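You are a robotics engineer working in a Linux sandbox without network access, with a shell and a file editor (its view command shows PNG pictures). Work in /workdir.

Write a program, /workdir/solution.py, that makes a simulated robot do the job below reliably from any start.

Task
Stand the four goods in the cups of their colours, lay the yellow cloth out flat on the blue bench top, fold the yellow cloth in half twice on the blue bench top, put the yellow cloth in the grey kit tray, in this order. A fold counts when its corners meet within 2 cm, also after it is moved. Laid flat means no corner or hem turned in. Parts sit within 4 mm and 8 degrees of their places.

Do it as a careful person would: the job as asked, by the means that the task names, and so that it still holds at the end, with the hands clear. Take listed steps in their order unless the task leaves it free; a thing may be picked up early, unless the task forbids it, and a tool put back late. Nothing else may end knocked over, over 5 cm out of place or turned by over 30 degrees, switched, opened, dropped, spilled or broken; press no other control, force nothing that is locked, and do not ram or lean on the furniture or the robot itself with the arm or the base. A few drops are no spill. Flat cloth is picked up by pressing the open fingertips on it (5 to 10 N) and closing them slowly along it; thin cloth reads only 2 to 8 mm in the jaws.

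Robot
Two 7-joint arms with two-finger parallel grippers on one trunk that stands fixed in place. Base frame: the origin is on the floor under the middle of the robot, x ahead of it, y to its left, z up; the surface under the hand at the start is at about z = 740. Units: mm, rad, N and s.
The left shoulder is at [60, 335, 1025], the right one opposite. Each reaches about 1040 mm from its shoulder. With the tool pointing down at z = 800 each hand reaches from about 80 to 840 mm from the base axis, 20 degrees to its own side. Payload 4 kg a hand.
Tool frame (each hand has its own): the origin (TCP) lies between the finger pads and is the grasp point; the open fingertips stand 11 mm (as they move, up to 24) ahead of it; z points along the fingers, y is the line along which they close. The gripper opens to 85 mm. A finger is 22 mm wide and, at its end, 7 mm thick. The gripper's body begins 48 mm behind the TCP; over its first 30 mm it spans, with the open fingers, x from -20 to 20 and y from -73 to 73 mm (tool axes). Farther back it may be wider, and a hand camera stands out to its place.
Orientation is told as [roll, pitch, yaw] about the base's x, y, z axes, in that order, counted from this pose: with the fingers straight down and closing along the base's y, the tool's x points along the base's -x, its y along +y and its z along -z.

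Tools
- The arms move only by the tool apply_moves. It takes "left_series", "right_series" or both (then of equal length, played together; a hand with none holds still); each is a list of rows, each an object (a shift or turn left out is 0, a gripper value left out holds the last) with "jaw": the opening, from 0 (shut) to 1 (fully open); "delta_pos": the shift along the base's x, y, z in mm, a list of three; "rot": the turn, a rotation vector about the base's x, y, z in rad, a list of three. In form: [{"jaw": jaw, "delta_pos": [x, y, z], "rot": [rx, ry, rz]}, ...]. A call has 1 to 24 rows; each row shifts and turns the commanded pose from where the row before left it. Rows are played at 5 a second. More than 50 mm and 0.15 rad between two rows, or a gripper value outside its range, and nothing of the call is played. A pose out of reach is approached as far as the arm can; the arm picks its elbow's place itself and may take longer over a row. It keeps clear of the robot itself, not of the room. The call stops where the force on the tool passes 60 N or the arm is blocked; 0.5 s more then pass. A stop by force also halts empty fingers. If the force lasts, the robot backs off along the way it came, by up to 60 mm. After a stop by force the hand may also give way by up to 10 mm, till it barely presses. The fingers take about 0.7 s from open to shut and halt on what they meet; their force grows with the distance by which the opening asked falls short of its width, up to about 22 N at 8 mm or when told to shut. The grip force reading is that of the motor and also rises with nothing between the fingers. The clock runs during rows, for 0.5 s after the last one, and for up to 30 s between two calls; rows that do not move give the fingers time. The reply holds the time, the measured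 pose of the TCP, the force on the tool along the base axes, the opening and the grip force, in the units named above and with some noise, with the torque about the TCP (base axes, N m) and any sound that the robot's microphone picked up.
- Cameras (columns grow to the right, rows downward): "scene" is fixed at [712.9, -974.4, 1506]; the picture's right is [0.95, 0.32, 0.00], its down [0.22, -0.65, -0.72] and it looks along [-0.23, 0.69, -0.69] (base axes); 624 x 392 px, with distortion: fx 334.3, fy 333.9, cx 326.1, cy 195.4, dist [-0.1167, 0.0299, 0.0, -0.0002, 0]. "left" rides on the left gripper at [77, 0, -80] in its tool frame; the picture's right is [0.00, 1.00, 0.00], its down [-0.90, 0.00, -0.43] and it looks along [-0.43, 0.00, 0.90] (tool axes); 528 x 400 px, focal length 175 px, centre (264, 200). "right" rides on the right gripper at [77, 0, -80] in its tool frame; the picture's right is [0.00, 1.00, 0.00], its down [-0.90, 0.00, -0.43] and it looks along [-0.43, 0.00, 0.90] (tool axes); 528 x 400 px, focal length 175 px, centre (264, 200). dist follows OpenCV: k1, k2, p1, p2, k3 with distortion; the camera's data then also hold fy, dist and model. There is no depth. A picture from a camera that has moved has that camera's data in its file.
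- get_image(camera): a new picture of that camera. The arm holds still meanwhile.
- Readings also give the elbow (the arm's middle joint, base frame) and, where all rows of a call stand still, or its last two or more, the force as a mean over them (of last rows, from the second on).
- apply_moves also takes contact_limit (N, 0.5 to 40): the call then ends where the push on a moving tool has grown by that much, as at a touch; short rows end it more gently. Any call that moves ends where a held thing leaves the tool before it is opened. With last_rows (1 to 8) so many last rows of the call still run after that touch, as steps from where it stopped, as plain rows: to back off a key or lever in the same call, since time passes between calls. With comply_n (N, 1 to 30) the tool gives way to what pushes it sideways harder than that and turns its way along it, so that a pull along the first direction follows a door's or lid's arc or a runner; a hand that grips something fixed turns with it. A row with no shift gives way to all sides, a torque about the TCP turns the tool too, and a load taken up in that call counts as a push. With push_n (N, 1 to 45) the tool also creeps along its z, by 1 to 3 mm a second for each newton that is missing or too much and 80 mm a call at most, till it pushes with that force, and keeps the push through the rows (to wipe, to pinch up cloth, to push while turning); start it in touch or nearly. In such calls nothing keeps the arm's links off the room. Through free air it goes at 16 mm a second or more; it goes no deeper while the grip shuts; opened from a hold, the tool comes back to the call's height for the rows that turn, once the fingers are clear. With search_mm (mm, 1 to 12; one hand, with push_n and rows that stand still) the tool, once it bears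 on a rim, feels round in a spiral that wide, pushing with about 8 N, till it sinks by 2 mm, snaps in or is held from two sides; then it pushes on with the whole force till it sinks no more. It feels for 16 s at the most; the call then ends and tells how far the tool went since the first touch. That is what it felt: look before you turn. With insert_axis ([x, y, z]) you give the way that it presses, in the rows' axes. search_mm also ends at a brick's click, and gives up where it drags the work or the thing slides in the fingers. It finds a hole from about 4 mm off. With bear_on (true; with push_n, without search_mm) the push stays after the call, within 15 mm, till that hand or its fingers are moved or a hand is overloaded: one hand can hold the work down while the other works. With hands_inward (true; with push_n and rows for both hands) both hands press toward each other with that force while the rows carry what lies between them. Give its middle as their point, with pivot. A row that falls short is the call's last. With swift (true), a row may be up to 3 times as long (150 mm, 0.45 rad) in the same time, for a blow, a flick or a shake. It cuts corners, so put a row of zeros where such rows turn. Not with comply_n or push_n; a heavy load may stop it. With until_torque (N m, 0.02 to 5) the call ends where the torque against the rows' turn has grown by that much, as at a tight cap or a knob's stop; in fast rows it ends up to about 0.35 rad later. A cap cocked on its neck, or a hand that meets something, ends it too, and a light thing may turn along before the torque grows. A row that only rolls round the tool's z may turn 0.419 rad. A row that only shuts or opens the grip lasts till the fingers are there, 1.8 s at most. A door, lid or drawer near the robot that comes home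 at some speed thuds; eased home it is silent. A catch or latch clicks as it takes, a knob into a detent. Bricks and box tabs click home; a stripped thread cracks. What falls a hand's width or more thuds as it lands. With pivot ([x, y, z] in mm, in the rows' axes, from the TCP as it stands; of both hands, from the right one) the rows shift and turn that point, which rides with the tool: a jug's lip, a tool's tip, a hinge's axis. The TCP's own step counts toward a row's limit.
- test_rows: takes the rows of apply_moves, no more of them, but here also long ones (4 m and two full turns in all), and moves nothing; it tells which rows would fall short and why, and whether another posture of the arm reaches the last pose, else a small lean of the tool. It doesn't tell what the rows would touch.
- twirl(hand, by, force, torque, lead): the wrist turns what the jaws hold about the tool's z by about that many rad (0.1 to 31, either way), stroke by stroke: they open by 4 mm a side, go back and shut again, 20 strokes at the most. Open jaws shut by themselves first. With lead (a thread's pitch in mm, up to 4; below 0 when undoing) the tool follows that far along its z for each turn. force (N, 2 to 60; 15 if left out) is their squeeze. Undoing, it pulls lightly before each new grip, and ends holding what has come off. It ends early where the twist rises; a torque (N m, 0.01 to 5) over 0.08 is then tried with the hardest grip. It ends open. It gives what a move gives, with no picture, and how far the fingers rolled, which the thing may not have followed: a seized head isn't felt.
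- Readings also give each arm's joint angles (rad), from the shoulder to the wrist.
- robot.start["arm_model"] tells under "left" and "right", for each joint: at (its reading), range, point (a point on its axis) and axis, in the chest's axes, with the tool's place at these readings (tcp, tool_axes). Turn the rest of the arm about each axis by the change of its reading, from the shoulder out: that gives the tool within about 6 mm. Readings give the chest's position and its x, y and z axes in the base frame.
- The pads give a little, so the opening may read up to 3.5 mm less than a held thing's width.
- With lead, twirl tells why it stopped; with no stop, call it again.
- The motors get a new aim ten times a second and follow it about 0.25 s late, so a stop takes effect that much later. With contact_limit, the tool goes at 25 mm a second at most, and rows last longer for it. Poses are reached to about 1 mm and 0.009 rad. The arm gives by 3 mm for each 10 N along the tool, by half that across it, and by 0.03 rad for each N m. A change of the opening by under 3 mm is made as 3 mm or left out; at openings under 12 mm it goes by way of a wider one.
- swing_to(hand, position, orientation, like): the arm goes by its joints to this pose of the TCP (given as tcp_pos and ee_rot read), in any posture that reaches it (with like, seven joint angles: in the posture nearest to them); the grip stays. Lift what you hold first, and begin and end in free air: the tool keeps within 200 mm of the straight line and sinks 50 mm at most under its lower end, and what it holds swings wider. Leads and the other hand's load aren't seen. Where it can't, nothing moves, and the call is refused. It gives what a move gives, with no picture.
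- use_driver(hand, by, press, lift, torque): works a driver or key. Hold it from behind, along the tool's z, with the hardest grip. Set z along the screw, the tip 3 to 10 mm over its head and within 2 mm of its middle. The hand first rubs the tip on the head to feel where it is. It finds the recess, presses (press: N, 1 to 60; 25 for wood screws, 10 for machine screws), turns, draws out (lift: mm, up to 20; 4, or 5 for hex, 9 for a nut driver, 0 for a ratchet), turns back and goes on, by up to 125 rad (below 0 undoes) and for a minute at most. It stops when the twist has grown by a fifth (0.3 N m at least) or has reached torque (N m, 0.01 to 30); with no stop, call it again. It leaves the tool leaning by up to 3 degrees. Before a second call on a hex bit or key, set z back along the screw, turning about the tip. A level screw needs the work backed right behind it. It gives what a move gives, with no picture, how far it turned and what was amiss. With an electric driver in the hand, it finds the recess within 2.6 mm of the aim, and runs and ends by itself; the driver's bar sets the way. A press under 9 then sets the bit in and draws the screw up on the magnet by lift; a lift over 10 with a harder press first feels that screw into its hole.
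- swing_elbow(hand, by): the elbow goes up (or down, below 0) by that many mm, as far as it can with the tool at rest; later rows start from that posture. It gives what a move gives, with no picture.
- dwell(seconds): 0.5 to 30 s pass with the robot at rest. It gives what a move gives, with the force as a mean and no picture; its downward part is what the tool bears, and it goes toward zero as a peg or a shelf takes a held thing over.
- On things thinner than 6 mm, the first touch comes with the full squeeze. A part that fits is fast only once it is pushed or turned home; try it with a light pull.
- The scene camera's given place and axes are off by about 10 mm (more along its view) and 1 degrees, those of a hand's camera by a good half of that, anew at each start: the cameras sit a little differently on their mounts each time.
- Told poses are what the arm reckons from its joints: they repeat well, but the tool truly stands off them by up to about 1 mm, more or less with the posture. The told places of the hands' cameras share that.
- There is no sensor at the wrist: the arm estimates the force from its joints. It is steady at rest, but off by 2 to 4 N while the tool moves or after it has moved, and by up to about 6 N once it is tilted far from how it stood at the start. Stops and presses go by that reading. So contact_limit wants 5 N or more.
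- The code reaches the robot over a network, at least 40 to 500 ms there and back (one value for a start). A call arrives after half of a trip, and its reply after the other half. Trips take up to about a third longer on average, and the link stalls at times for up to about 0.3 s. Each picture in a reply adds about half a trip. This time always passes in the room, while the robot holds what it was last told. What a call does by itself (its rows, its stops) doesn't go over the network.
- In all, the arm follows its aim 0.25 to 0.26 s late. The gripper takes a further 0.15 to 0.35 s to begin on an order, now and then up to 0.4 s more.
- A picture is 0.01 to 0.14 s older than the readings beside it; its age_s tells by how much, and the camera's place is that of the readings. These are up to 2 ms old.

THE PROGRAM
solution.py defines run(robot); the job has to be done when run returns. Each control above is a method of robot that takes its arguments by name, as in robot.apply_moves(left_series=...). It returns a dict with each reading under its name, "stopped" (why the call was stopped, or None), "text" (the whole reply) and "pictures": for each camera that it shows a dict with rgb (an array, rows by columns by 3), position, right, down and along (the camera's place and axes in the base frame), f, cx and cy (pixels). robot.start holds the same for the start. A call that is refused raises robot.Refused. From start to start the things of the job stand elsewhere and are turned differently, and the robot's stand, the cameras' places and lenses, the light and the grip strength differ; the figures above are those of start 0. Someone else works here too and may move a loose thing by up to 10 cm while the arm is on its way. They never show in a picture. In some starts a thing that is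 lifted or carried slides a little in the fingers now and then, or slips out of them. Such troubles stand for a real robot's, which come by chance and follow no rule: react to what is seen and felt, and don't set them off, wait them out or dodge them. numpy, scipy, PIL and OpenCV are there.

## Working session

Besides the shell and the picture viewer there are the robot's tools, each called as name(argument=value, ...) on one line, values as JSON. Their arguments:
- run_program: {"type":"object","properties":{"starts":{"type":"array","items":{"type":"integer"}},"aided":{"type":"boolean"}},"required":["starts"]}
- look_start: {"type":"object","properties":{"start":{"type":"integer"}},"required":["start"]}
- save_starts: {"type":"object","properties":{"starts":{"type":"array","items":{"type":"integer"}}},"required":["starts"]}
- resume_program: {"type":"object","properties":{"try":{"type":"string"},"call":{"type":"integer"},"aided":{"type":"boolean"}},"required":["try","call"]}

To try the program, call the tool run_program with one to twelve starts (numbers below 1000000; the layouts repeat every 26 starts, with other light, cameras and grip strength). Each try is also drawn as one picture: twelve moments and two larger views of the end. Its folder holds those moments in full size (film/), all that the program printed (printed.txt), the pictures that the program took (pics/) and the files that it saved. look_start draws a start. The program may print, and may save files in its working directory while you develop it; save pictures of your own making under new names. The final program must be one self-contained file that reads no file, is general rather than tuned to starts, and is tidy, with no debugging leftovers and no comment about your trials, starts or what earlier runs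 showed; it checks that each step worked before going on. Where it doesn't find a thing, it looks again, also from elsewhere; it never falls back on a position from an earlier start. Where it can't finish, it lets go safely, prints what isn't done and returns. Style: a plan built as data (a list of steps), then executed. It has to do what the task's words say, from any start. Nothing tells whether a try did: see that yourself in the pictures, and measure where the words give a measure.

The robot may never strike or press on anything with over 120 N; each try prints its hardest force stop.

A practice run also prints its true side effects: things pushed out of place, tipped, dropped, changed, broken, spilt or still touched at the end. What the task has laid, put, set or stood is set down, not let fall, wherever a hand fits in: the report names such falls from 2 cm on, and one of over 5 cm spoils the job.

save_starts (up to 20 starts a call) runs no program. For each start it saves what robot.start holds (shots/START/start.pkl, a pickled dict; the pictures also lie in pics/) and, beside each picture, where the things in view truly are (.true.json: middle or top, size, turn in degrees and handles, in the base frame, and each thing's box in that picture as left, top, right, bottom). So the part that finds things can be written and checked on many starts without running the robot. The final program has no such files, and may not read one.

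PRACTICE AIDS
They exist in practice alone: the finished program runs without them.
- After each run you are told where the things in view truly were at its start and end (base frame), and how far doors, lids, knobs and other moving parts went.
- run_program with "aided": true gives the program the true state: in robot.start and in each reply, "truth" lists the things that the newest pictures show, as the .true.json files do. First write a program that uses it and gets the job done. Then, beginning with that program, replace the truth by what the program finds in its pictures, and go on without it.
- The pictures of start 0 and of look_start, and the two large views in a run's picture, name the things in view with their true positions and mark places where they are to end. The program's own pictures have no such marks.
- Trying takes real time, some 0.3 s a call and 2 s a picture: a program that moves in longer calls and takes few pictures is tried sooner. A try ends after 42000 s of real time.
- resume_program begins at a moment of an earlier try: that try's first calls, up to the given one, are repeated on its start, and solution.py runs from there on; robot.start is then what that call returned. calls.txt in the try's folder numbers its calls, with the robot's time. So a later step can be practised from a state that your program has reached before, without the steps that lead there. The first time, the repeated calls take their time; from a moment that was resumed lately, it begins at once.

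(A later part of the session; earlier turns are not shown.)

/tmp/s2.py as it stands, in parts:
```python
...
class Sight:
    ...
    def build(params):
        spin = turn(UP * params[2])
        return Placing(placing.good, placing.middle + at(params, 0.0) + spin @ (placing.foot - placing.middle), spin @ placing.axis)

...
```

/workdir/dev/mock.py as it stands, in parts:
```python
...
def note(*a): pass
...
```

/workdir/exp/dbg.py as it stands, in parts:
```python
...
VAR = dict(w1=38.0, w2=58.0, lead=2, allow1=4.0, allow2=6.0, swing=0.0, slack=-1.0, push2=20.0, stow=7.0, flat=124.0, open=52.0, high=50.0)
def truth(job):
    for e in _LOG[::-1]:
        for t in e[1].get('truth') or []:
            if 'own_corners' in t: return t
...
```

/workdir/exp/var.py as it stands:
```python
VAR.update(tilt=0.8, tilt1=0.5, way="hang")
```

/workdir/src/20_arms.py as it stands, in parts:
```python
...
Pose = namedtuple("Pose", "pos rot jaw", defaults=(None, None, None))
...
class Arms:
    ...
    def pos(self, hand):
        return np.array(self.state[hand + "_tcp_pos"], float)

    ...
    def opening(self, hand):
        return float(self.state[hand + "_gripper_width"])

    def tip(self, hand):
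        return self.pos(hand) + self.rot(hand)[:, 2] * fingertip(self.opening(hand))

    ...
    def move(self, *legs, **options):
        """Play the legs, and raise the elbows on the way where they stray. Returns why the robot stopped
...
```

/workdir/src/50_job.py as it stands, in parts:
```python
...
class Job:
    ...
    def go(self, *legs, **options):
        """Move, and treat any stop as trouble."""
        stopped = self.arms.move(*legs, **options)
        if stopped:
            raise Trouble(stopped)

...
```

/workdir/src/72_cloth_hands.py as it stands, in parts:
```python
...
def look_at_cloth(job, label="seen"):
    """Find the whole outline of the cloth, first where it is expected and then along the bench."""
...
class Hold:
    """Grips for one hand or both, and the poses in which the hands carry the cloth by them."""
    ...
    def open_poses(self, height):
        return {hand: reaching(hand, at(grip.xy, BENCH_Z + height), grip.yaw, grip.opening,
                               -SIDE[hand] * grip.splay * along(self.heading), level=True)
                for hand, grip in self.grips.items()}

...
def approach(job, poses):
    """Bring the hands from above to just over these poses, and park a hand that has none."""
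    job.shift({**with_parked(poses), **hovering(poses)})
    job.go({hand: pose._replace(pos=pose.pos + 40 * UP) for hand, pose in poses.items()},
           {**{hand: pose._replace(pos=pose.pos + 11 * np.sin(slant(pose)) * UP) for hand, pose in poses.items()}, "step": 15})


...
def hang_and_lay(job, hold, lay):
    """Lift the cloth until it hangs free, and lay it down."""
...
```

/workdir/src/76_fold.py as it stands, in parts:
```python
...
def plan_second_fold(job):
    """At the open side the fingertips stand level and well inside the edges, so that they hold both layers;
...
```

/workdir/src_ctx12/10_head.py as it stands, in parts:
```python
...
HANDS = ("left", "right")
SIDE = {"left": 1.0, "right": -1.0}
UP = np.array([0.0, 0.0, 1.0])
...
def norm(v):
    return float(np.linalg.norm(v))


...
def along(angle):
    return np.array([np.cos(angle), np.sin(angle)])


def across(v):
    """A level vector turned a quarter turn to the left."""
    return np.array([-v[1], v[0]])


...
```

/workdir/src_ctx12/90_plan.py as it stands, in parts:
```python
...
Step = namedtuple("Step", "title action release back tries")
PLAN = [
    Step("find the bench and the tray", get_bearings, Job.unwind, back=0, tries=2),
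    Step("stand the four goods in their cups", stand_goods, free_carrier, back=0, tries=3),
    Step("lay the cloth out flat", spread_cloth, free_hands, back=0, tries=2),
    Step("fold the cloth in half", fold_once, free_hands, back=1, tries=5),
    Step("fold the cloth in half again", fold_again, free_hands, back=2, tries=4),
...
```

```bash
cd /workdir; cat src/20_arms.py src/90_plan.py; cat exp/dbg.py exp/v7.py
```

```text
# ---------------------------------------------------------------- arms

FINGERS_DOWN = np.diag([-1.0, 1.0, -1.0])
JAW_MAX = 85.0
UPPER_ARM, FOREARM, WRIST_TO_TCP = 421.0, 314.0, 309.5
SHOULDER = {hand: np.array([60.0, 335.0 * SIDE[hand], 1025.0]) for hand in HANDS}

Pose = namedtuple("Pose", "pos rot jaw", defaults=(None, None, None))
Posture = namedtuple("Posture", "elbow wrist span bend roll")


def fingertip(opening):
    """How far the fingertips stand ahead of the TCP; they swing forward as they shut."""
    return np.sqrt(57.5 ** 2 - (opening / 2 - 5.5) ** 2) - 33.0


def tool(yaw, pitch=0.0, lean=(0.0, 0.0)):
    """Tool axes: pitched about the closing line, turned by yaw, then leant so that the fingers
    point toward the level vector lean, by its length."""
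    return turn([lean[1], -lean[0], 0.0]) @ turn(UP * yaw) @ turn([0.0, pitch, 0.0]) @ FINGERS_DOWN


def yaw_of(rot):
    return heading(rot[:, 1]) - np.pi / 2


def posture(hand, pos, rot):
    """Roughly how the arm stands at a pose, with the elbow up."""
    wrist = pos - WRIST_TO_TCP * rot[:, 2] - SHOULDER[hand]
    span = min(norm(wrist), UPPER_ARM + FOREARM - 1.0)
    out = unit(wrist)
    ahead = (span ** 2 + UPPER_ARM ** 2 - FOREARM ** 2) / (2 * span)
    elbow = ahead * out + np.sqrt(max(UPPER_ARM ** 2 - ahead ** 2, 0.0)) * unit(UP - out * out[2])
    forearm = unit(span * out - elbow)
    hinge = unit(np.cross(forearm, rot[:, 2]))
    roll = np.arctan2(-SIDE[hand] * hinge @ rot[:, 0], -hinge @ rot[:, 1])
    bend = np.arccos(np.clip(forearm @ rot[:, 2], -1, 1))
    return Posture(SHOULDER[hand] + elbow, SHOULDER[hand] + wrist, norm(wrist), float(bend), float(roll))


def ease(hand, pos, rot):
    """How far a pose lies inside the arm's comfortable range, in mm (below 0: outside it)."""
    _, _, span, bend, roll = posture(hand, pos, rot)
    return min(722.0 - span, span - 275.0, 200 * (1.92 - bend), 200 * (bend - 0.3), 200 * (2.95 - abs(roll)))


def roll_room(hand, poses):
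    """Like ease, for the wrist's roll on the way through several poses."""
    return 200 * (2.95 - np.abs(np.unwrap([posture(hand, pose.pos, pose.rot).roll for pose in poses])).max())


def arm_gap(poses):
    """Roughly the least distance between the two arms."""
    balls = []
    for hand, pose in poses.items():
        elbow, wrist = posture(hand, pose.pos, pose.rot)[:2]
        middles = np.r_[np.linspace(pose.pos - 60 * pose.rot[:, 2], wrist, 7), np.linspace(wrist, elbow, 8),
                        pose.pos + np.array([[75.0, 0, -87], [62, 0, -150]]) @ pose.rot.T]
        balls.append((middles, np.r_[60, 60, 60, 62, 66, 70, 70, [60] * 8, 36, 45]))
    (a, radii_a), (b, radii_b) = balls
    return float((np.linalg.norm(a[:, None] - b, axis=2) - radii_a[:, None] - radii_b).min())


def drawn_in(hand, pose):
    """The pose moved level toward the shoulder as far as the arm's length requires."""
    wrist = pose.pos - WRIST_TO_TCP * pose.rot[:, 2] - SHOULDER[hand]
    excess = norm(wrist[:2]) - np.sqrt(max(728.0 ** 2 - wrist[2] ** 2, 0.0))
    return pose._replace(pos=pose.pos - max(excess, 0.0) * unit(at(wrist, 0.0)))


class Chain:
    """One arm's joints. It follows a path with the least joint motion, so its elbow wanders."""

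    def __init__(self, model, chest):
        self.at, self.ranges, self.points, self.axes, self.tcp = (np.array(model[key], float)
                                                                  for key in ("at", "range", "point", "axis", "tcp"))
        self.chest = np.array(chest, float)

    def frames(self, joints):
        """A point on each joint's axis, these axes, and the TCP."""
        rot, shift, points, axes = np.eye(3), self.chest, [], []
        for point, axis, own in zip(self.points, self.axes, turn(self.axes * (joints - self.at)[:, None])):
            points.append(rot @ point + shift)
            axes.append(rot @ axis)
            rot = rot @ own
            shift = points[-1] - rot @ point
        return np.array(points), np.array(axes), rot @ self.tcp + shift

    def after(self, joints, row):
        """The joints after a row."""
        for _ in range(3):
            points, axes, tcp = self.frames(joints)
            jacobian = np.c_[np.cross(axes, tcp - points) / 1000, axes]
            twist = np.r_[np.divide(row["delta_pos"], 1000), row["rot"]] / 3
            joints = joints + jacobian @ np.linalg.solve(jacobian.T @ jacobian + 1e-5 * np.eye(6), twist)
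        return joints

    def strays(self, joints, wall):
        """Whether the elbow should be brought back to its highest place: near the side wall or a joint's end,
        or when it has swung far, the hand is in free air and the upper arm would not then stand upright."""
        points, _, tcp = self.frames(joints)
        elbow, out = points[3] - points[1], unit(points[5] - points[1])
        aside = elbow - (elbow @ out) * out
        top = unit(UP - out * out[2])
        highest, swivel = elbow - aside + norm(aside) * top, np.arccos(np.clip(unit(aside) @ top, -1, 1))
        if points[3][1] > wall - 85 and elbow[1] > highest[1] + 20:
            return True
        if np.abs(self.ranges - joints[:, None]).min() < 0.1 and swivel > 0.15:
            return True
        return swivel > 0.35 and norm(aside) > 90 and tcp[2] > BENCH_Z + 85 and highest[:2] @ unit(out[:2]) > 110


class Arms:
    """Moves the hands along straight legs between absolute poses and keeps the latest readings."""

    def __init__(self, robot):
        self.robot = robot
        self.state = robot.start
        self.chains = {hand: Chain(self.state["arm_model"][hand], self.state["chest position"]) for hand in HANDS}
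        self.side_wall, self.cramped = np.inf, set()

    def pos(self, hand):
        return np.array(self.state[hand + "_tcp_pos"], float)

    def rot(self, hand):
        return Rotation.from_euler("xyz", self.state[hand + "_ee_rot"]).as_matrix() @ FINGERS_DOWN

    def opening(self, hand):
        return float(self.state[hand + "_gripper_width"])

    def tip(self, hand):
        return self.pos(hand) + self.rot(hand)[:, 2] * fingertip(self.opening(hand))

    def force(self, hand):
        return np.array(self.state.get(hand + "_mean force", self.state[hand + "_contact_force"]), float)

    def call(self, control, **arguments):
        try:
            self.state = getattr(self.robot, control)(**arguments)
        except self.robot.Refused as refusal:
            raise Trouble(f"{control} was refused: {refusal}") from refusal
        return self.state

    @staticmethod
    def _turns(hand, start, goal, joint):
        """Split a change of orientation into a roll about the tool's axis, taken the way round that
        the last joint allows from its present angle, and a tilt."""
        tilt = np.cross(start.rot[:, 2], goal.rot[:, 2])
        tilt = unit(tilt) * np.arctan2(norm(tilt), start.rot[:, 2] @ goal.rot[:, 2])
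        rest = start.rot.T @ turn(-tilt) @ goal.rot
        roll = np.arctan2(rest[1, 0], rest[0, 0])
        if abs(roll) > 0.7:
            change = posture(hand, goal.pos, goal.rot).roll - joint
            roll += 2 * np.pi * np.round((SIDE[hand] * change - roll) / (2 * np.pi))
        return roll, tilt

    def trace(self, legs):
        """The poses, row by row, of legs given as dicts: hand -> Pose, 'step' (mm a row), 'rows' (at least)."""
        hands = [hand for hand in HANDS if any(hand in leg for leg in legs)]
        path = {hand: [Pose(self.pos(hand), self.rot(hand))] for hand in hands}
        joints = {hand: self.state[hand + "_joint angles"][6] for hand in hands}
        for leg in legs:
            count, changes = leg.get("rows", 1), {}
            for hand in hands:
                start, goal = path[hand][-1], leg.get(hand, Pose())
                goal = Pose(start.pos if goal.pos is None else np.asarray(goal.pos, float),
                            start.rot if goal.rot is None else goal.rot, goal.jaw)
                roll, tilt = self._turns(hand, start, goal, joints[hand])
                joints[hand] += SIDE[hand] * roll
                changes[hand] = start, goal, roll, tilt
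                count = max(count, int(np.ceil(norm(goal.pos - start.pos) / leg.get("step", 48.0))),
                            int(np.ceil(np.hypot(roll, norm(tilt)) / 0.145)))
            for count in itertools.count(count):
                rows = {hand: [drawn_in(hand, Pose(start.pos + share * (goal.pos - start.pos),
                                                   turn(share * tilt) @ start.rot @ turn(UP * share * roll), goal.jaw))
                               for share in np.arange(1, count + 1) / count]
                        for hand, (start, goal, roll, tilt) in changes.items()}
                if all(norm(a.pos - b.pos) < 49.5 for h in hands for a, b in zip(path[h][-1:] + rows[h], rows[h])):
                    break
            for hand in hands:
                path[hand] += rows[hand]
        return path

    def _steady_rows(self, hand, rows, least):
        """How many of the rows, and at least so many, can be played before the elbow strays."""
        joints = np.array(self.state[hand + "_joint angles"], float)
        for count, row in enumerate(rows):
            if count >= least and self.chains[hand].strays(joints, self.side_wall):
                return count
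            joints = self.chains[hand].after(joints, row)
        return len(rows)

    def move(self, *legs, **options):
        """Play the legs, and raise the elbows on the way where they stray. Returns why the robot stopped
        or fell short, or None."""
        series = {}
        for hand, poses in self.trace(legs).items():
            rows = series[hand] = []
            for before, after in zip(poses, poses[1:]):
                rows.append({"delta_pos": (after.pos - before.pos).tolist(),
                             "rot": Rotation.from_matrix(after.rot @ before.rot.T).as_rotvec().tolist()})
                if after.jaw is not None:
                    rows[-1]["jaw"] = float(np.clip(after.jaw / JAW_MAX, 0.0, 1.0))
        least = dict.fromkeys(series, 24 if options else 1)
        while total := len(next(iter(series.values()))):
            size = int(np.ceil(total / np.ceil(total / 24)))
            steady = {hand: self._steady_rows(hand, rows[:size], least[hand]) for hand, rows in series.items()}
            count = min(steady.values())
            reply = self.call("apply_moves", **{hand + "_series": rows[:count] for hand, rows in series.items()}, **options)
            short = [key for key in reply if "out of reach" in key]
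            self.cramped |= {hand for hand in series if any(hand in key for key in short) or reply[hand + "_joint angles"][5] < 0
                             or "blocked" in (reply["stopped"] or "")}
            if reply["stopped"] or short:
                return reply["stopped"] or short[0]
            for hand in series:
                if steady[hand] < min(size, count + 3):
                    if self.call("swing_elbow", hand=hand, by=200.0)["stopped"]:
                        return self.state["stopped"]
                    least[hand] = 2 if norm(np.subtract(self.state[hand + "_elbow"], reply[hand + "_elbow"])) > 10 else 8
                series[hand] = series[hand][count:]
        return None
# ---------------------------------------------------------------- the plan

def stand_clear(job):
    """Check that the goods still stand in their cups, and take the hands away."""
    check_cups(job)
    if len(job.seated) < len(GOODS):
        stand_goods(job)
    job.shift(PARKED)


# After trouble in a step, the hands let go by its release, and the plan goes on so many steps back.
Step = namedtuple("Step", "title action release back tries")

PLAN = [
    Step("find the bench and the tray", get_bearings, Job.unwind, back=0, tries=2),
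    Step("stand the four goods in their cups", stand_goods, free_carrier, back=0, tries=3),
    Step("lay the cloth out flat", spread_cloth, free_hands, back=0, tries=2),
    Step("fold the cloth in half", fold_once, free_hands, back=1, tries=5),
    Step("fold the cloth in half again", fold_again, free_hands, back=2, tries=4),
    Step("put the cloth in the tray", stow_cloth, free_hands, back=3, tries=3),
    Step("check the tray and stand clear", stand_clear, free_carrier, back=0, tries=2),
]


def run(robot):
    job, index, failures = Job(robot), 0, [0] * len(PLAN)
    while index < len(PLAN):
        step = PLAN[index]
        try:
            step.action(job)
            note(f"Done: {step.title}.")
            index += 1
        except Trouble as trouble:
            note(f"Could not {step.title}: {trouble}.")
            with contextlib.suppress(Trouble):
                step.release(job)
            failures[index] += 1
            if failures[index] == step.tries:
                with contextlib.suppress(Trouble):
                    job.shift(PARKED)
                note("Not done: " + "; ".join(step.title for step in PLAN[index:]) + ".")
                return
            index -= step.back
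# ======== dev helpers for the cloth stage
import os
_LIMIT = 1800
VAR = dict(w1=38.0, w2=58.0, lead=2, allow1=4.0, allow2=6.0, swing=0.0, slack=-1.0, push2=20.0, stow=7.0, flat=124.0, open=52.0, high=50.0)
def truth(job):
    for e in _LOG[::-1]:
        for t in e[1].get('truth') or []:
            if 'own_corners' in t: return t
def debug_tell(job, label, outline=None):
    t = truth(job)
    if not t: note(label, 'call', len(_LOG) - 1); return
    c = np.array(t['own_corners'])
    d = [norm(c[k] - c[(k + 1) % 4]) for k in range(4)] + [norm(c[0] - c[2]), norm(c[1] - c[3])]
    note(label, 'call', len(_LOG) - 1, c.astype(int).tolist(), np.round(d).astype(int).tolist(), 'open', t['lies_open'], 'top', t['top_z'])
def debug_look(job, hold, label):
    pass
def debug_corner(job, k, gap):
    note('corner', len(_LOG) - 1, k, gap)
def debug_hold(hold, lay, kind='fold'):
    note('hold', len(_LOG) - 1, {h: [*np.round(g.xy, 1).tolist(), round(float(g.yaw), 2), g.opening] for h, g in hold.grips.items()}, 'span', hold.span, 'lay', lay.end, lay.direction, round(norm(lay.end - lay.stops[0].middle)), kind, 'slack', hold.slack, 'drag' if lay.over_edge else 'land')
def debug_stroke(poses, push=0):
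    note('stroke', [[(p.pos + p.rot[:, 2] * fingertip(0.0))[:2].round().astype(int).tolist() for p in path] for path in poses.values()], 'comfort', 0, [round(slant(p[0]), 2) for p in poses.values()])
def soft_goods(job):
    try: stand_goods(job)
    except Trouble as t: note('goods failed', t); free_carrier(job)
PLAN[1] = PLAN[1]._replace(action=soft_goods)
# endless: drags; close pictures for developing the checks
def close_top(job):
    xy = np.array(truth(job)['own_corners'])[:, :2].mean(0)
    job.shift(with_parked({'left': overhead(np.minimum(xy, [job.bench.far - 100, 999]), 200)})); job.look('left'); note('pic top', len(_LOG) - 1)
_sm = stow_moves
def stow_moves(job, bay, entry):
    close_top(job); _sm(job, bay, entry)
def debug_look(job, hold, label):
    debug_tell(job, label)
_count = [0]
def pick(job):
    n = int(abs(job.robot.start['left_tcp_pos'][0]) * 10) + _count[0]; _count[0] += 1
    VAR.update(push2=[20.0, 14.0][n % 2]); note('var', dict(VAR))
def again(job): raise Trouble('again')
PLAN[2:] = [Step('pick', pick, free_hands, 0, 9)] + [s._replace(tries=20) for s in PLAN[2:6]] + [Step('again', again, lambda job: None, 5, 99)]
_LIMIT = 1400
```

```bash
cd /workdir; cat dev/t65.py; python3 dev/t65.py 055 | cut -c1-200; cat exp/r8.py; cat dev/mkstate.py; cat dev/build.sh; cat dev/hook.py
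```

```text
# fold 2: how far each layer was drawn in by the pinch, and its hanging length
import sys,re; sys.path.insert(0,'/workdir/dev'); from t64 import *
for pat in sys.argv[1:]:
  for d in sorted(glob.glob(f'/workdir/runs/{pat}_start*')):
    run=os.path.basename(d); txt=open(d+'/dbg.txt').read().split('\n'); L=None; var={}
    for k,l in enumerate(txt):
        if l.startswith('## var'): var=eval(l[7:],{'np':np})
        m=re.match(r"## hold (\d+) (\{.*?\}) span (\S+) .* fold slack",l)
        if not(m and float(m[3])<200): continue
        L=L or pickle.load(open(d+'/log.pkl','rb')); i=int(m[1]); grips=eval(m[2],{'np':np})
        P=[j for j in range(i,min(i+14,len(L))) if 'push_n' in L[j][2]]
        if len(P)<2: continue
        j=P[-1]; n=next((n for n in range(j+1,min(j+12,len(L))) if L[n][0]=='apply_moves' and L[n][1]['left_tcp_pos'][2]>890),None)
        if not n: continue
        c0,c1,c2=corners(L,i),corners(L,j),corners(L,n); g={h:np.array(v[:2]) for h,v in grips.items()}; oh=min(HANDS,key=lambda h:norm(c0[:,:2].mean(0)-g[h]))
        hd=heading(g['left']-g['right']); fwd=-across(along(hd)); side=(c0[:,:2]-g[oh])@fwd
        order=sorted(range(4),key=lambda k:(side[k]<0,c0[k,2]*(1 if side[k]<0 else -1)))
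        drawn=(((c0-c1)[:,:2]@fwd)*np.sign(side))[order]; t1=tip(L[j][1],oh); t2=tip(L[n][1],oh)
        rest=np.abs((c1[:,:2]-t1[:2])@fwd)[order]; hang=(t2[2]-c2[:,2])[order]; out=((c0[:,:2]-g[oh])@along(hd)*SIDE[oh])[order]
        I=lambda x:' '.join('%3.0f'%v for v in x)
        print(f"{run[:3]}.{run[9:]:3s} #{i:3d} p{L[j][2]['push_n']:.0f} w{grips[oh][3]:.0f} {oh[0]} jaw {L[j][1][oh+'_gripper_width']:4.1f}>{L[n][1][oh+'_gripper_width']:4.1f} inset{I(out)} drawn {I(drawn)} slip {I(hang-rest)}")
055.100 #305 p14 w58 l jaw  6.7> 3.8 inset 22  22  23  25 drawn  15  15  19  27 slip  -8   3   5  -6
055.100 #457 p20 w58 l jaw  3.8> 3.5 inset-10  19  19  23 drawn  13  11  28  31 slip  43  -4   2  -1
055.101 #238 p14 w58 l jaw  4.0> 4.0 inset 20  21  24  26 drawn  18  12  23  28 slip  -2  11   2  -5
055.102 #228 p14 w58 l jaw  4.4> 4.4 inset 19  18  28  27 drawn  21  17  23  24 slip  -3   2  -3  -4
055.102 #416 p20 w58 l jaw  7.6> 3.6 inset 20  18  26  24 drawn  15  14  24  27 slip  -3  -1  -3  -6
055.103 #192 p20 w58 l jaw 10.5>10.5 inset 22  21  21  21 drawn  20  18  24  25 slip  -6   7   1  -0
055.104 #323 p14 w58 l jaw  7.1> 4.8 inset 17  17  25  23 drawn  14  13  19  30 slip  -5  -2  12   2
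055.104 #525 p20 w58 l jaw  9.7> 8.8 inset 21  21  20  19 drawn  14  11  27  28 slip  -2  23  36   8
055.105 #335 p14 w58 l jaw  6.7> 3.1 inset 17  21  23  21 drawn  14   6  19  28 slip  -6  13   4 -12
055.106 #225 p20 w58 l jaw  4.1> 4.1 inset 16  16  25  26 drawn  20  12  20  28 slip  -4   2  10  -4
055.106 #356 p14 w58 l jaw  4.1> 3.6 inset 24  18  23  26 drawn  24  10  18  23 slip  -5   9  -1  -6
055.108 #368 p14 w58 l jaw  9.0> 3.5 inset 24  20  22  24 drawn  17  16  24  25 slip   7  -6   5  -3
055.108 #564 p20 w58 l jaw  6.6> 3.9 inset 24  24  34  32 drawn   4   0  28  28 slip  -1  11  -3  -6
055.114 #305 p14 w58 l jaw  8.7> 8.4 inset 19  19  23  28 drawn  15  11  19  23 slip  -0   3  10   2
055.114 #500 p20 w58 l jaw  3.6> 3.6 inset-11  22  21  20 drawn  18  22  26  30 slip  -1  -8  -7 -13
055.116 #292 p14 w58 l jaw  9.2> 7.7 inset 17  17  24  22 drawn  14  13  19  25 slip  -2  25  24   4
055.116 #410 p14 w58 l jaw  9.7> 9.2 inset 21  16  22  18 drawn  13  11  22  21 slip  -3  23   4  51
055.116 #515 p14 w58 l jaw  5.3> 4.4 inset 19  18  19  20 drawn  21  13  20  24 slip  -2   8   2  -5
_EXTRA = dict(cloth_place=np.array([323.0, 4.0]), missed_folds=0, crease=np.array([1.0, 0.0]), load=None, upset=set(), overhang=False)
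def debug_look(job, hold, label):
    debug_tell(job, label)
    for hand in hold.grips: job.look(hand)
PLAN[:] = [Step('look', look_at_cloth, free_hands, 0, 1)] + [s._replace(tries=1) for s in PLAN[5:6]]
# usage: mkstate.py RUN... -> exp/state.py (job state for resume_program; chosen by matching the wrist camera's lens)
import sys; sys.path.insert(0,'/workdir/dev'); from lib import *
S=[]
for run in sys.argv[1:]:
    L,cams,V,b,t=loadc(run)
    v=[v for v in V if v.hand=='right'][-1] if any(v.hand=='right' for v in V) else None
    tr=[thing(v.truth,'kit tray') for v in V if thing(v.truth,'kit tray')]
    if tr: t=Tray(tr[-1]['centre'][0],tr[-1]['centre'][1],np.radians(tr[-1]['yaw']+90))
    S.append(dict(run=run,cams={h:{k:np.asarray(x).tolist() for k,x in vars(c).items()} for h,c in cams.items()},bench=list(map(float,b)),tray=list(map(float,t))))
open('/workdir/exp/state.py','w').write(f'_STATES = {S!r}\n'+'''
def _resume(self, robot):
    self.robot, self.arms, self.views = robot, Arms(robot), []
    if 'left_tcp_pos' not in robot.start: self.arms.call('dwell', seconds=0.5)
    def gap(s):
        return sum(norm(Camera(pics[h], self.arms.pos(h)).mount - s['cams'][h]['mount']) for h in pics)
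    pics = {h: robot.get_image(camera=h)['pictures'][h] for h in HANDS} if len(_STATES) > 1 else {}
    s = min(_STATES, key=gap); note('state of', s['run'], [round(gap(s), 2) for s in _STATES])
    self.cameras = {}
    for h in HANDS:
        self.cameras[h] = Camera.__new__(Camera); vars(self.cameras[h]).update({k: np.array(x, np.float32 if k == 'gain' else float) for k, x in s['cams'][h].items()})
    self.bench, self.tray = Bench(*s['bench']), Tray(*s['tray'])
    self.goods, self.seated, self.lost, self.heap = {}, set(GOODS), set(), np.zeros((0, 3))
    set_tray(self, self.tray)
    for k, x in globals().get('_EXTRA', {}).items(): setattr(self, k, x)
Job.__init__ = _resume
''')
#!/bin/bash
# usage: build.sh [extra files inserted before the hook]
cd /workdir; (for f in src/*.py "$@" dev/hook.py; do cat $f; echo; echo; done) > solution.py; python3 -m py_compile solution.py
# ======== dev only
import pickle as _pk, time as _tm, traceback as _tb
np.set_printoptions(precision=2, suppress=True, linewidth=220)
_f = open('dbg.txt', 'w'); _LOG = []
def _fmt(x):
    if isinstance(x, (float, np.floating)): return '%.2f' % x
    if isinstance(x, (Tray, Bench)): return str(np.array(x))
    return str(x)
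def debug(*a): print('   ', *map(_fmt, a), file=_f, flush=True)
def note(*a): print('##', *map(_fmt, a), file=_f, flush=True)
class _Rec:
    def __init__(s, r): s._r = r; s.start = r.start; s.Refused = r.Refused; _LOG.append(('start', r.start, {}))
    def __getattr__(s, n):
        def f(**k):
            t = _tm.time(); r = getattr(s._r, n)(**k); _LOG.append((n, r, k))
            o = {a: b for a, b in k.items() if 'series' not in a}
            if 'left_tcp_pos' in r:
                hs = [h for h in HANDS if h + '_series' in k or k.get('hand') == h]
                print(len(_LOG) - 1, 't%.1f' % r['t'], n if n != 'apply_moves' else 'mv%d' % len(k[hs[0] + '_series']), o or '',
                      *['%s%s w%.1f F%s e%d' % (h[0], np.round(r[h + '_tcp_pos']).astype(int).tolist(), r[h + '_gripper_width'], np.round(r[h + '_contact_force']).astype(int).tolist(), r[h + '_elbow'][1]) for h in hs],
                      r['stopped'] or '', *[f'{a}: {b}' for a, b in r.items() if 'reach' in a or 'sound' in a or 'heard' in a], file=_f, flush=True)
            else: print(len(_LOG) - 1, n, o, file=_f, flush=True)
            if r.get('t', 0) > globals().get('_LIMIT', 1e9): raise RuntimeError('dev time limit')
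            return r
        return f
_run = run
_JOBS = []; _init0 = Job.__init__
def _init1(self, robot): _JOBS.append(self); _init0(self, robot)
Job.__init__ = _init1
def run(robot):
    t = _tm.time()
    try: _run(_Rec(robot))
    except Exception: print(_tb.format_exc(), file=_f, flush=True); print('CRASH')
    finally:
        print('wall %.0f cpu %.0f' % (_tm.time() - t, _tm.process_time()), file=_f, flush=True)
        _pk.dump(_LOG, open('log.pkl', 'wb'))
        j = _JOBS[0]
        _pk.dump(dict(cams={h: vars(c) for h, c in j.cameras.items()}, bench=tuple(j.bench), tray=tuple(j.tray)), open('job.pkl', 'wb'))
```

```bash
cd /workdir; cat src/50_job.py | sed -n 1,198p
```

```text
# ---------------------------------------------------------------- what the robot knows, and looking around

def hand_boxes(opening):
    """The hand as boxes in tool axes: their middles and half sizes."""
    tip, half = fingertip(opening), opening / 2
    spans = [((-20, 20), (-max(half + 31, 58), max(half + 31, 58)), (-78, -48)),    # body
             ((-42, 42), (-62, 62), (-105, -78)),
             ((-62, 46), (-46, 46), (-330, -105)),                                # wrist
             ((35, 108), (-16, 16), (-112, -62)),                                 # camera
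             ((35, 95), (-48, 48), (-180, -120))]
    for s in (-1, 1):
        spans += [((-11, 11), sorted((s * half, s * (half + 9))), (tip - 22, tip)),
                  ((-13, 13), sorted((s * half, s * (half + 17))), (tip - 42, tip - 22)),
                  ((-20, 20), sorted((s * half, s * (half + 31))), (-48, tip - 42))]
    spans = np.array(spans, float)
    return spans.mean(2), (spans[..., 1] - spans[..., 0]) / 2


def hand_corners(pose):
    middles, halves = hand_boxes(pose.jaw)
    signs = np.array(list(itertools.product((-1, 1), repeat=3)))
    return pose.pos + (middles[:, None] + halves[:, None] * signs).reshape(-1, 3) @ pose.rot.T


def hand_gap(pose, points, boxes=slice(None)):
    """The least distance from the hand to any of the points."""
    if not len(points):
        return 99.0
    middles, halves = hand_boxes(pose.jaw)
    over = np.abs(((points - pose.pos) @ pose.rot)[:, None] - middles[boxes]) - halves[boxes]
    return float((np.linalg.norm(np.maximum(over, 0), axis=2) + np.minimum(over.max(2), 0)).min())


TRAVEL_Z = BENCH_Z + 135  # fingertips at this height pass over every good


def above(pose, z=TRAVEL_Z):
    """The pose raised until the lowest part of the hand is at z."""
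    return pose._replace(pos=pose.pos + UP * (z - hand_corners(pose)[:, 2].min()))


class Job:
    """The robot together with all that it has found out."""

    def __init__(self, robot):
        self.robot, self.arms = robot, Arms(robot)
        self.cameras, self.views = {}, []
        for hand in HANDS:
            picture = robot.start["pictures"][hand]
            self.cameras[hand] = Camera(picture, self.arms.pos(hand))
            self.cameras[hand].balance(picture)
            self.views.append(View(hand, self.cameras[hand], picture, self.arms.pos(hand)))
        self.bench = self.tray = None
        self.goods, self.load = {}, None
        self.seated, self.lost, self.upset = set(), set(), set()    # colours of goods
        self.heap = np.zeros((0, 3))
        self.cloth = self.crease = None      # the cloth's outline, and the side of it that is its last fold
        self.cloth_place = np.array([500.0, 200.0])
        self.overhang = False                # whether held cloth may hang beyond the bench's edge
        self.missed_folds = 0

    def look(self, hand):
        picture = self.robot.get_image(camera=hand)["pictures"][hand]
        self.views = self.views[-15:] + [View(hand, self.cameras[hand], picture, self.arms.pos(hand))]
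        return self.views[-1]

    def pose(self, hand):
        return Pose(self.arms.pos(hand), self.arms.rot(hand), self.arms.opening(hand))

    def go(self, *legs, **options):
        """Move, and treat any stop as trouble."""
        stopped = self.arms.move(*legs, **options)
        if stopped:
            raise Trouble(stopped)

    def rise(self, hand):
        """A leg straight up to where the hand passes over all goods, if it is not there yet."""
        here = self.pose(hand)
        return {hand: Pose(at(here.pos, max(here.pos[2], above(here).pos[2])))}

    def travel(self, hand, goal):
        """Legs that take the empty hand over everything to a pose above the goods."""
        start = self.rise(hand)[hand].pos
        path = self.arms.trace([{hand: Pose(start)}, {hand: goal}])[hand]
        lowest = min(hand_corners(pose._replace(jaw=goal.jaw))[:, 2].min() for pose in path if pose.pos[2] > start[2] - 1 or pose.jaw is not None)
        extra = UP * max(0.0, TRAVEL_Z - 5 - lowest)
        return [{hand: Pose(start + extra)}, {hand: goal._replace(pos=goal.pos + extra)}, {hand: goal}]

    def shift(self, goals):
        """Take both hands over the goods to their goals: together, or one after the other if that keeps the arms apart."""
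        def gap(legs):
            path = self.arms.trace(legs)
            return min(15.0, *(arm_gap(dict(zip(HANDS, poses))) for poses in zip(path["left"][1:], path["right"][1:])))

        rise = {**self.rise("left"), **self.rise("right")}
        orders = [[goals]] + [[{hand: goals[hand]} for hand in order] for order in itertools.permutations(HANDS)]
        self.go(*max(([rise] + legs for legs in orders), key=gap), {})

    def unwind(self):
        """Lift each empty hand whose arm has fallen short of a pose, been blocked or bent its wrist the wrong way,
        and swing that arm back to how it stood at first."""
        start = self.robot.start
        for hand in sorted(self.arms.cramped):
            self.arms.move({hand: Pose(at(self.arms.pos(hand), max(self.arms.pos(hand)[2], TRAVEL_Z + 80)))})
            if self.arms.pos(hand)[2] > TRAVEL_Z + 60:
                with contextlib.suppress(Trouble):
                    self.arms.call("swing_to", hand=hand, position=list(start[hand + "_tcp_pos"]),
                                   orientation=list(start[hand + "_ee_rot"]), like=list(start[hand + "_joint angles"]))
        self.arms.cramped.clear()

    def look_from(self, hand, pose):
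        self.go(*self.travel(hand, pose), {})
        return self.look(hand)

    def wall_gap(self, pose):
        """The least distance from the hand to the walls behind and left of the bench."""
        return float(self.bench.margins(hand_corners(pose))[:, [1, 3]].min())

    def obstacles(self, without=None):
        """Points on the tray and on the goods."""
        ahead, left = (np.linspace(-half, half, int(half / 4)) for half in TRAY_HALF)
        rim = [self.tray.point(u, v) for u in ahead for v in left[[0, -1]]]
        rim += [self.tray.point(u, v) for u in (ahead[0], CUP_ROW - 35, ahead[-1]) for v in left]
        cups = [self.tray.cup(colour) + (radius + 2) * circle(16) for colour, (_, radius) in CUPS.items()]
        goods = [placing.cloud() for colour, placing in self.goods.items() if colour != without]
        return np.concatenate([at(rim, TRAY_RIM_Z), at(np.concatenate(cups), CUP_RIM_Z)] + goods)

    def resting(self, hand):
        """A pose high up at the hand's own side, out of the other hand's way."""
        y = min(self.bench.left - 190, 340.0) if hand == "left" else -400.0
        return Pose(np.array([400.0, y, 1080.0]), tool(SIDE[hand] * 1.2), JAW_MAX)


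def viewpoint(hand, xy, z, yaw, pitch=0.0):
    """A pose from which the hand's camera has xy well in view, drawn in until the arm reaches it."""
    rot = tool(yaw, pitch)
    pos = at(xy, z) + at(along(yaw), 0.0) * (77 - (z + 80 - BENCH_Z) * np.tan(0.36 - pitch))
    for _ in range(60):
        if ease(hand, pos, rot) > 0:
            break
        outward = unit(at(pos - SHOULDER[hand], 0.0))
        pos = pos + 10 * outward * (1 if norm((pos - SHOULDER[hand])[:2]) < 450 else -1)
    return Pose(pos, rot, JAW_MAX)


def facing(hand, xy, twist):
    """The yaw that points away from the hand's shoulder toward xy, twisted the way that its wrist turns."""
    return heading(xy - SHOULDER[hand][:2]) + SIDE[hand] * twist


def bench_tour(job, height=1020.0):
    """Pictures from above that together cover the bench."""
    bench = job.bench
    for hand, y in (("right", bench.right + 250), ("right", bench.right + 500), ("left", bench.left - 280)):
        for x in (bench.near + 180, bench.far - 150):
            xy = np.array([x, y])
            other = HANDS[hand == "left"]
            job.go({hand: Pose(at(job.arms.pos(hand), max(job.arms.pos(hand)[2], TRAVEL_Z + 40)))},
                   {hand: viewpoint(hand, xy, height, facing(hand, xy, 0.5)), other: job.resting(other)}, {})
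            yield job.look(hand)


def trace_heap(views, bench):
    """Points that are yellow in every picture that shows them."""
    grid = np.stack(np.meshgrid(np.arange(bench.near, bench.far, 12.0), np.arange(bench.right, bench.left, 12.0),
                                BENCH_Z + np.array([8.0, 30, 50, 70])), -1).reshape(-1, 3)
    yellow, bare = np.zeros(len(grid)), np.zeros(len(grid))
    for view in views:
        pixels = view.project(grid)
        yellow += view.inside(pixels) * sample(view.mask("yellow"), pixels)
        bare += view.inside(pixels) * sample(view.mask("blue"), pixels)
    return grid[(yellow > 1.5) & (bare < 0.5)]


def get_bearings(job):
    """Look at the cups and the bench's edges from several poses, and calibrate both cameras on them."""
    job.bench = rough_bench(job.views)
    job.arms.side_wall = job.bench.left
    found = next(filter(None, map(spot_cups, itertools.chain(job.views[-1:], bench_tour(job)))), None)
    if not found:
        raise Trouble("the tray's cups were not found")
    job.tray = found[0]
    for _ in range(3):
        cups = job.tray.point(CUP_ROW, 0)
        end = np.array([(job.bench.near + job.bench.far) / 2 - 60, job.bench.left - 230])
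        views = []
        for z, twist, pitch in ((1000, 0.25, 0.0), (880, 0.25, 0.25), (880, 1.6, 0.1), (880, 3.1, 0.1)):
            left = Pose(at([np.clip(end[0], 420, 600), min(end[1], 330)], z + 15), tool(twist + 0.4 * (twist < 3), 0.0), JAW_MAX)
            job.go({"right": viewpoint("right", cups, z, facing("right", cups, twist), pitch), "left": left}, {})
            views += [job.look(hand) for hand in HANDS]
        job.bench, job.tray, agreement = calibrate(views, job.cameras)
        if agreement > 0.85:
            job.arms.side_wall = job.bench.left
            job.heap = trace_heap(views, job.bench)
            if len(job.heap):
                job.cloth_place = job.heap[:, :2].mean(0)
            return
    raise Trouble("the cameras could not be calibrated")
```

```bash
cd /workdir; cat dev/t64.py; python3 dev/t64.py 055 | cut -c1-220
```

```text
# fold 2 by drag: corner positions relative to the open-side hand, hanging and laid
import sys,re; sys.path.insert(0,'/workdir/dev'); from lib import *
def folds2(pat):
  for d in sorted(glob.glob(f'/workdir/runs/{pat}')):
    run=os.path.basename(d); txt=open(d+'/dbg.txt').read().split('\n'); L=None; var={}
    for k,l in enumerate(txt):
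        if l.startswith('## var'): var=eval(l[7:],{'np':np})
        m=re.match(r"## hold (\d+) (\{.*?\}) span (\S+) .* fold slack",l)
        if m and float(m[3])<200:
            L=L or pickle.load(open(d+'/log.pkl','rb')); ev={}; H=[]
            for l2 in txt[k+1:k+45]:
                m2=re.match(r'## (hanging|folded) call (\d+) (\[\[.*?\]\])',l2)
                if m2: H.append((int(m2[2]),np.array(eval(m2[3]),float)))
                if l2.startswith('    pinched'): ev['jaws']=l2[12:]
                if m2 and m2[1]=='folded': break
            if len(H)==3: yield run,int(m[1]),eval(m[2],{'np':np}),var,ev,H,L
def tip(r,h):
    R=Rotation.from_euler('xyz',r[h+'_ee_rot']).as_matrix()@FINGERS_DOWN; return np.array(r[h+'_tcp_pos'])+R[:,2]*fingertip(r[h+'_gripper_width'])
def corners(L,i):
    for e in L[i::-1]:
        t=thing(e[1].get('truth'),'cloth','own_corners')
        if t: return np.array(t['own_corners'])
if __name__=='__main__':
  for run,i,grips,var,ev,H,L in folds2(sys.argv[1]+'_start*'):
    c0=corners(L,i); g={h:np.array(v[:2]) for h,v in grips.items()}; oh=min(HANDS,key=lambda h:norm(c0[:,:2].mean(0)-g[h]))
    hd=heading(g['left']-g['right']); fwd=-across(along(hd)); side=(c0[:,:2]-g[oh])@fwd
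    order=sorted(range(4),key=lambda k:(side[k]<0,c0[k,2]*(1 if side[k]<0 else -1)))  # bottom outer, bottom inner, top inner, top outer
    s=f"{run[-3:]} #{i} p{var.get('push2',0):.0f} {oh[0]} {ev['jaws']:24s} pre {np.abs((c0[:,:2]-g[oh])@fwd)[order].round().astype(int)}"
    for n,(j,c) in enumerate(H[:2]):
        t=tip(L[j][1],oh); rel=c[order]-t
        s+=f" | {'hang' if n==0 else 'laid'} {(-rel[:,2 if n==0 else 0]).round().astype(int)} y{(rel[:,1]*SIDE[oh]).round().astype(int)} w{L[j][1]['left_gripper_width']},{L[j][1]['right_gripper_width']}"
    print(s,'%.0f'%max(norm(a-b) for a,b in itertools.combinations(H[2][1],2)))
100 #305 p14 l [6.7, 4.5] [742, 745]    pre [156 157 150 145] | hang [132 144 137 112] y[ 9 11 22 34] w3.8,4.5 | laid [125 135 133 112] y[15 15 27 34] w4.5,4.8 30
100 #457 p20 l [3.8, 6.1] [742, 745]    pre [106 156 150 139] | hang [132 138 126 109] y[ 4 23 24 23] w3.5,3.8 | laid [129 134 125 108] y[17 21 33 38] w3.5,4.5 30
101 #238 p14 l [4.0, 4.8] [742, 745]    pre [158 152 154 145] | hang [139 153 131 110] y[15 -8 30 36] w4.0,4.0 | laid [135 150 131 113] y[17 -1 29 33] w4.0,4.0 50
102 #228 p14 l [4.4, 3.2] [741, 745]    pre [152 159 150 152] | hang [126 142 126 126] y[17 14 24 33] w4.4,3.2 | laid [123 138 129 130] y[ 9  2 27 29] w4.4,3.2 28
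102 #416 p20 l [7.6, 4.0] [742, 744]    pre [158 153 151 144] | hang [139 137 125 111] y[16  4 27 24] w3.6,3.6 | laid [131 131 127 109] y[24 19 35 36] w3.6,3.6 29
103 #192 p20 l [10.5, 3.1] [742, 745]   pre [157 160 153 152] | hang [130 148 131 128] y[21 17 25 26] w10.5,3.1 | laid [125 143 131 131] y[25 16 26 26] w10.5,3.1 19
104 #323 p14 l [7.1, 3.6] [742, 745]    pre [151 164 147 153] | hang [127 144 144 129] y[15  6 -5 13] w4.8,3.6 | laid [122 139 144 132] y[28 18 14 24] w3.6,3.6 26
104 #525 p20 l [9.7, 4.3] [742, 745]    pre [153 160 150 149] | hang [134 169 161 131] y[ -9 -46 -23  15] w8.8,4.1 | laid [137 170 161 131] y[ 12 -54 -17  22] w8.8,4.1 83
105 #335 p14 l [6.7, 3.9] [743, 744]    pre [157 153 151 147] | hang [137 160 135 107] y[ 13 -15  18  31] w3.1,3.6 | laid [129 154 127 106] y[23 -1 30 35] w3.1,3.6 59
106 #225 p20 l [4.1, 3.6] [742, 745]    pre [159 162 150 151] | hang [128 146 146 125] y[17 14  9 27] w4.1,3.6 | laid [125 141 143 129] y[25 19 19 29] w4.1,3.6 20
106 #356 p14 l [4.1, 10.0] [742, 745]   pre [157 158 150 150] | hang [126 156 131 123] y[21  3 23 33] w3.6,10.0 | laid [124 150 130 128] y[28 12 31 35] w4.1,9.5 31
108 #368 p14 l [9.0, 4.3] [742, 744]    pre [155 159 154 145] | hang [144 135 136 118] y[11 19 24 28] w3.5,3.5 | laid [135 126 128 112] y[24 30 37 38] w3.9,3.9 29
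108 #564 p20 l [6.6, 6.6] [742, 744]    pre [147 153 141 144] | hang [140 162 112 113] y[  0 -14  39  38] w3.9,5.9 | laid [134 159 112 110] y[ 5 -9 45 47] w3.9,5.9 74
114 #305 p14 l [8.7, 4.5] [742, 745]    pre [159 155 155 146] | hang [143 145 148 127] y[17 14 19 31] w8.4,3.9 | laid [142 145 146 129] y[15 11 20 29] w8.4,4.5 23
116 #292 p14 l [9.2, 4.0] [742, 745]    pre [157 160 155 145] | hang [136 167 165 129] y[ 15 -47 -39  16] w7.7,4.0 | laid [136 169 168 127] y[ 18 -38 -38  19] w7.7,4.0 71
116 #410 p14 l [9.7, 7.3] [742, 744]    pre [159 155 143 150] | hang [141 166 127 182] y[  8 -34  15 -98] w9.2,5.9 | laid [140 153 126 180] y[ 14 -19  11 -81] w9.2,5.9 110
116 #515 p14 l [5.3, 7.9] [742, 745]    pre [146 163 147 154] | hang [122 157 130 125] y[18  4 23 32] w4.4,7.9 | laid [123 151 129 130] y[20  6 26 30] w4.4,7.9 33
```

```bash
cd /workdir; sed -n 186,200p runs/055_start103/calls.txt | cut -c1-120; grep -n -A22 "^183 " runs/055_start103/dbg.txt | cut -c1-220; grep -n "fold" runs/055_start103/dbg.txt | cut -c1-200 | head; cat dev/vs.sh dev/rs.sh; python3 dev/mkstate.py 055_start103; head -c 900 exp/state.py | tail -c 500
```

```text
186 372.3 s apply_moves
187 375.4 s apply_moves
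188 376.8 s apply_moves
189 377.8 s apply_moves
190 379.8 s swing_elbow
191 383.2 s apply_moves
192 383.4 s get_image
193 387.7 s apply_moves
194 389.7 s apply_moves
195 390.9 s apply_moves
196 398.2 s apply_moves
197 402.0 s apply_moves
198 405.9 s apply_moves
199 413.7 s apply_moves
200 415.0 s apply_moves
273:183 get_image {'camera': 'left'}
274-## folded call 183 [[246, -157, 743], [247, 157, 747], [250, 160, 741], [247, -158, 741]] [314, 7, 318, 2, 317, 315] open 0.50 top 749.00
275-    size? 0.50 [157.13 314.69 157.48 318.51] [5.8  0.07 1.42 3.41] 3.57
276-## Done: fold the cloth in half.
277-    comfort -44.47
278-184 t368.9 mv6  l[323, 0, 902] w85.0 F[-2, 0, 0] e212 r[460, -450, 950] w85.0 F[-1, -2, 0] e-390 
279-185 t370.9 mv6  l[321, 1, 758] w85.0 F[1, 0, -1] e136 
280-186 t372.3 mv3 {'push_n': 5.0} l[322, 1, 754] w85.0 F[1, 1, 2] e132 
281-187 t375.4 mv11 {'push_n': 5.0} l[456, 0, 753] w85.8 F[-2, 1, 5] e216 
282-188 t376.8 mv2  l[456, 1, 811] w85.0 F[-1, 0, 0] e233 
283-189 t377.8 mv1  l[456, 0, 848] w85.0 F[-2, 0, 0] e242 r[460, -450, 950] w85.0 F[0, -1, 1] e-390 
284-190 t379.8 swing_elbow {'hand': 'left', 'by': 200.0} l[456, 0, 848] w85.0 F[0, 0, 0] e183  left hand out of reach, approached as far as the arm can: row 1
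285-191 t383.2 mv13  l[421, 1, 1080] w85.0 F[2, 1, -1] e203 r[460, -450, 950] w85.0 F[0, -1, 1] e-390 
286-192 get_image {'camera': 'left'}
287-## turned call 192 [[288, 58, 743], [594, 105, 747], [597, 104, 741], [287, 58, 741]] [310, 7, 313, 2, 312, 311] open 0.51 top 750.00
288-    comfort 9.28
289-## hold 192 {'left': [441.7, 59.6, -1.42, 58.0], 'right': [458.7, -53.9, 1.72, 58.0]} span 114.83 lay [374.77   0.  ] [ 1. -0.] 187 fold slack 0.00 drag
290-193 t387.7 mv16  l[441, 91, 908] w58.1 F[-1, 0, -2] e166 r[460, -90, 908] w58.4 F[-1, 0, 0] e-262 
291-194 t389.7 mv6  l[442, 60, 765] w58.1 F[1, 1, 2] e100 r[459, -61, 768] w58.4 F[0, 0, 1] e-231 
292-195 t390.9 mv2 {'push_n': 20.0} l[443, 59, 761] w59.1 F[-4, 2, 14] e99 r[460, -58, 763] w59.1 F[-1, -5, 15] e-229 
293-196 t398.2 mv10 {'push_n': 20.0} l[443, 57, 766] w10.5 F[-2, 0, 18] e100 r[460, -55, 768] w3.1 F[-1, -1, 20] e-231 
294-    pinched [10.5, 3.1] [742, 745]
295-197 t402.0 mv15  l[187, 55, 913] w10.5 F[1, -1, -2] e247 r[188, -62, 910] w3.1 F[0, -1, 0] e-317 
261:## hold 174 {'left': [536.8, 240.2, -1.61, 38.0], 'right': [524.5, -49.0, 4.67, 38.0]} span 289.47 lay [384.77   0.  ] [ 1. -0.] 197 fold slack 0.00 drag
274:## folded call 183 [[246, -157, 743], [247, 157, 747], [250, 160, 741], [247, -158, 741]] [314, 7, 318, 2, 317, 315] open 0.50 top 749.00
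276:## Done: fold the cloth in half.
289:## hold 192 {'left': [441.7, 59.6, -1.42, 58.0], 'right': [458.7, -53.9, 1.72, 58.0]} span 114.83 lay [374.77   0.  ] [ 1. -0.] 187 fold slack 0.00 drag
303:## folded call 202 [[246, 79, 745], [250, 77, 742], [233, 68, 741], [246, 79, 743]] [5, 19, 17, 2, 17, 5] open 0.26 top 762.00
305:## Done: fold the cloth in half again.
#!/bin/bash
cd /workdir; echo "V = {**dict(grip='scoop', bite=42.0, w=58.0, push=16.0, tilt=0.0, way='tow', low=12, open=30.0), **dict($1)}" > exp/var.py; dev/build.sh exp/dbg.py exp/state.py exp/var.py exp/s2.py exp/r6.py
#!/bin/bash
cd /workdir; d=$(ls -d runs/* | tail -1); echo $d; grep -h "## res\|Could not\|Error\|error" $d/dbg.txt | cut -c8-
00005, -105.50746999999987], 'fix': [-3.6488824545966945, -2.438138581916732, -2.1517462416797377, -0.0035475586484067095, 0.005345559361612537, -0.0030273756459181073, 0.0009489416442520148], 'gain': [1.086419701576233, 1.0642201900482178, 1.0289855003356934]}}, 'bench': [216.26519426069868, 793.2116592754319, -555.3494117097223, 542.9551806379951], 'tray': [415.0, -295.0, 0.0]}]

def _resume(self, robot):
    self.robot, self.arms, self.views = robot, Arms(robot), []
    if 'left_tcp_pos' not 
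```

```bash
cd /workdir; cat > exp/p1.py <<'E'
# pinch diagnostics on the once-folded strip
_EXTRA = dict(cloth_place=np.array([450.0, 0.0]), missed_folds=0, crease=np.array([0.15, -0.99]), load=None, upset=set(), overhang=False)
def tc(job): return np.array(truth(job)['own_corners'], float)
def layers(job, hold):
    c = tc(job); fwd = -across(along(hold.heading)); side = (c[:, :2] - hold.middle) @ fwd
    return sorted(range(4), key=lambda k: (side[k] < 0, c[k, 2] * (1 if side[k] < 0 else -1))), fwd
def I(x): return ' '.join('%3.0f' % v for v in x)
def experiment(job):
    look_at_cloth(job); arms = job.arms
    VAR.update(w2=V['w'])
    _, hold, lay = plan_second_fold(job)
    order, fwd = layers(job, hold); c0 = tc(job)[order]; oh = min(HANDS, key=lambda h: norm(c0[:, :2].mean(0) - hold.grips[h].xy))
    def tell(label):
        c = tc(job)[order]; s = c[:, :2] @ fwd; s0 = c0[:, :2] @ fwd
        note('res', label, 'jaw', arms.opening(oh), arms.opening(HANDS[oh == 'left']), 'drawn out/in %.0f %.0f' % (s0[0] - s0[3] - s[0] + s[3], s0[1] - s0[2] - s[1] + s[2]), 'top', truth(job)['top_z'], 'call', len(_LOG))
        if V['pics']: job.look(oh)
    note('res pre', I(np.abs((c0[:, :2] - hold.grips[oh].xy) @ fwd)))
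    approach(job, hold.open_poses(5))
    for stage in V['stages']:
        if stage[0] == 'up':
            job.go({**{h: Pose(None, None, stage[1]) for h in HANDS}, 'rows': 3}) if stage[2] == 0 else job.go({h: Pose(arms.pos(h) + stage[2] * UP, None, stage[1]) for h in HANDS}, {}, {})
        else:
            w, push = stage; w0 = arms.opening(oh); rows = max(int(np.ceil((w0 - w) / V['rate'])), 1)
            arms.move(*({h: Pose(None, None, w0 + (w - w0) * min((k + 1) / rows, 1)) for h in HANDS} for k in range(rows + 2)), push_n=push)
        tell(stage)
    hold = Hold({hand: grip._replace(xy=job.arms.tip(hand)[:2]) for hand, grip in hold.grips.items()}); hold.slack = -1.0
    def look(job, hold, label):
        c = tc(job)[order]; t = arms.tip(oh); rel = c - t; up = t[2] > 850
        note('res', 'hang' if up else 'laid', I(-rel[:, 2 if up else 0]), 'y', I(rel[:, 1] * SIDE[oh]), 'jaw', arms.opening('left'), arms.opening('right'), 'err %.0f' % max(norm(a - b) for a, b in itertools.combinations(c, 2)), 'call', len(_LOG))
        if V['pics']: job.look(oh)
        if up and not V['lay']: raise SystemExit
    globals()['debug_look'] = look
    try: hang_and_lay(job, hold, lay)
    except SystemExit: return
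PLAN[:] = [Step('exp', experiment, free_hands, 0, 1)]
E
cat > dev/vp1.sh <<'E'
#!/bin/bash
cd /workdir; echo "V = {**dict(w=58.0, rate=13.0, pics=True, lay=False), **dict($1)}" > exp/var.py; dev/build.sh exp/dbg.py exp/state.py exp/var.py exp/p1.py
E
chmod +x dev/vp1.sh; dev/vp1.sh "w=85.0, stages=[(85,7),(75,7),(65,7),(50,7),(35,7),(20,7),(10,7),(0,7)]"
```

```text
(no output)
```

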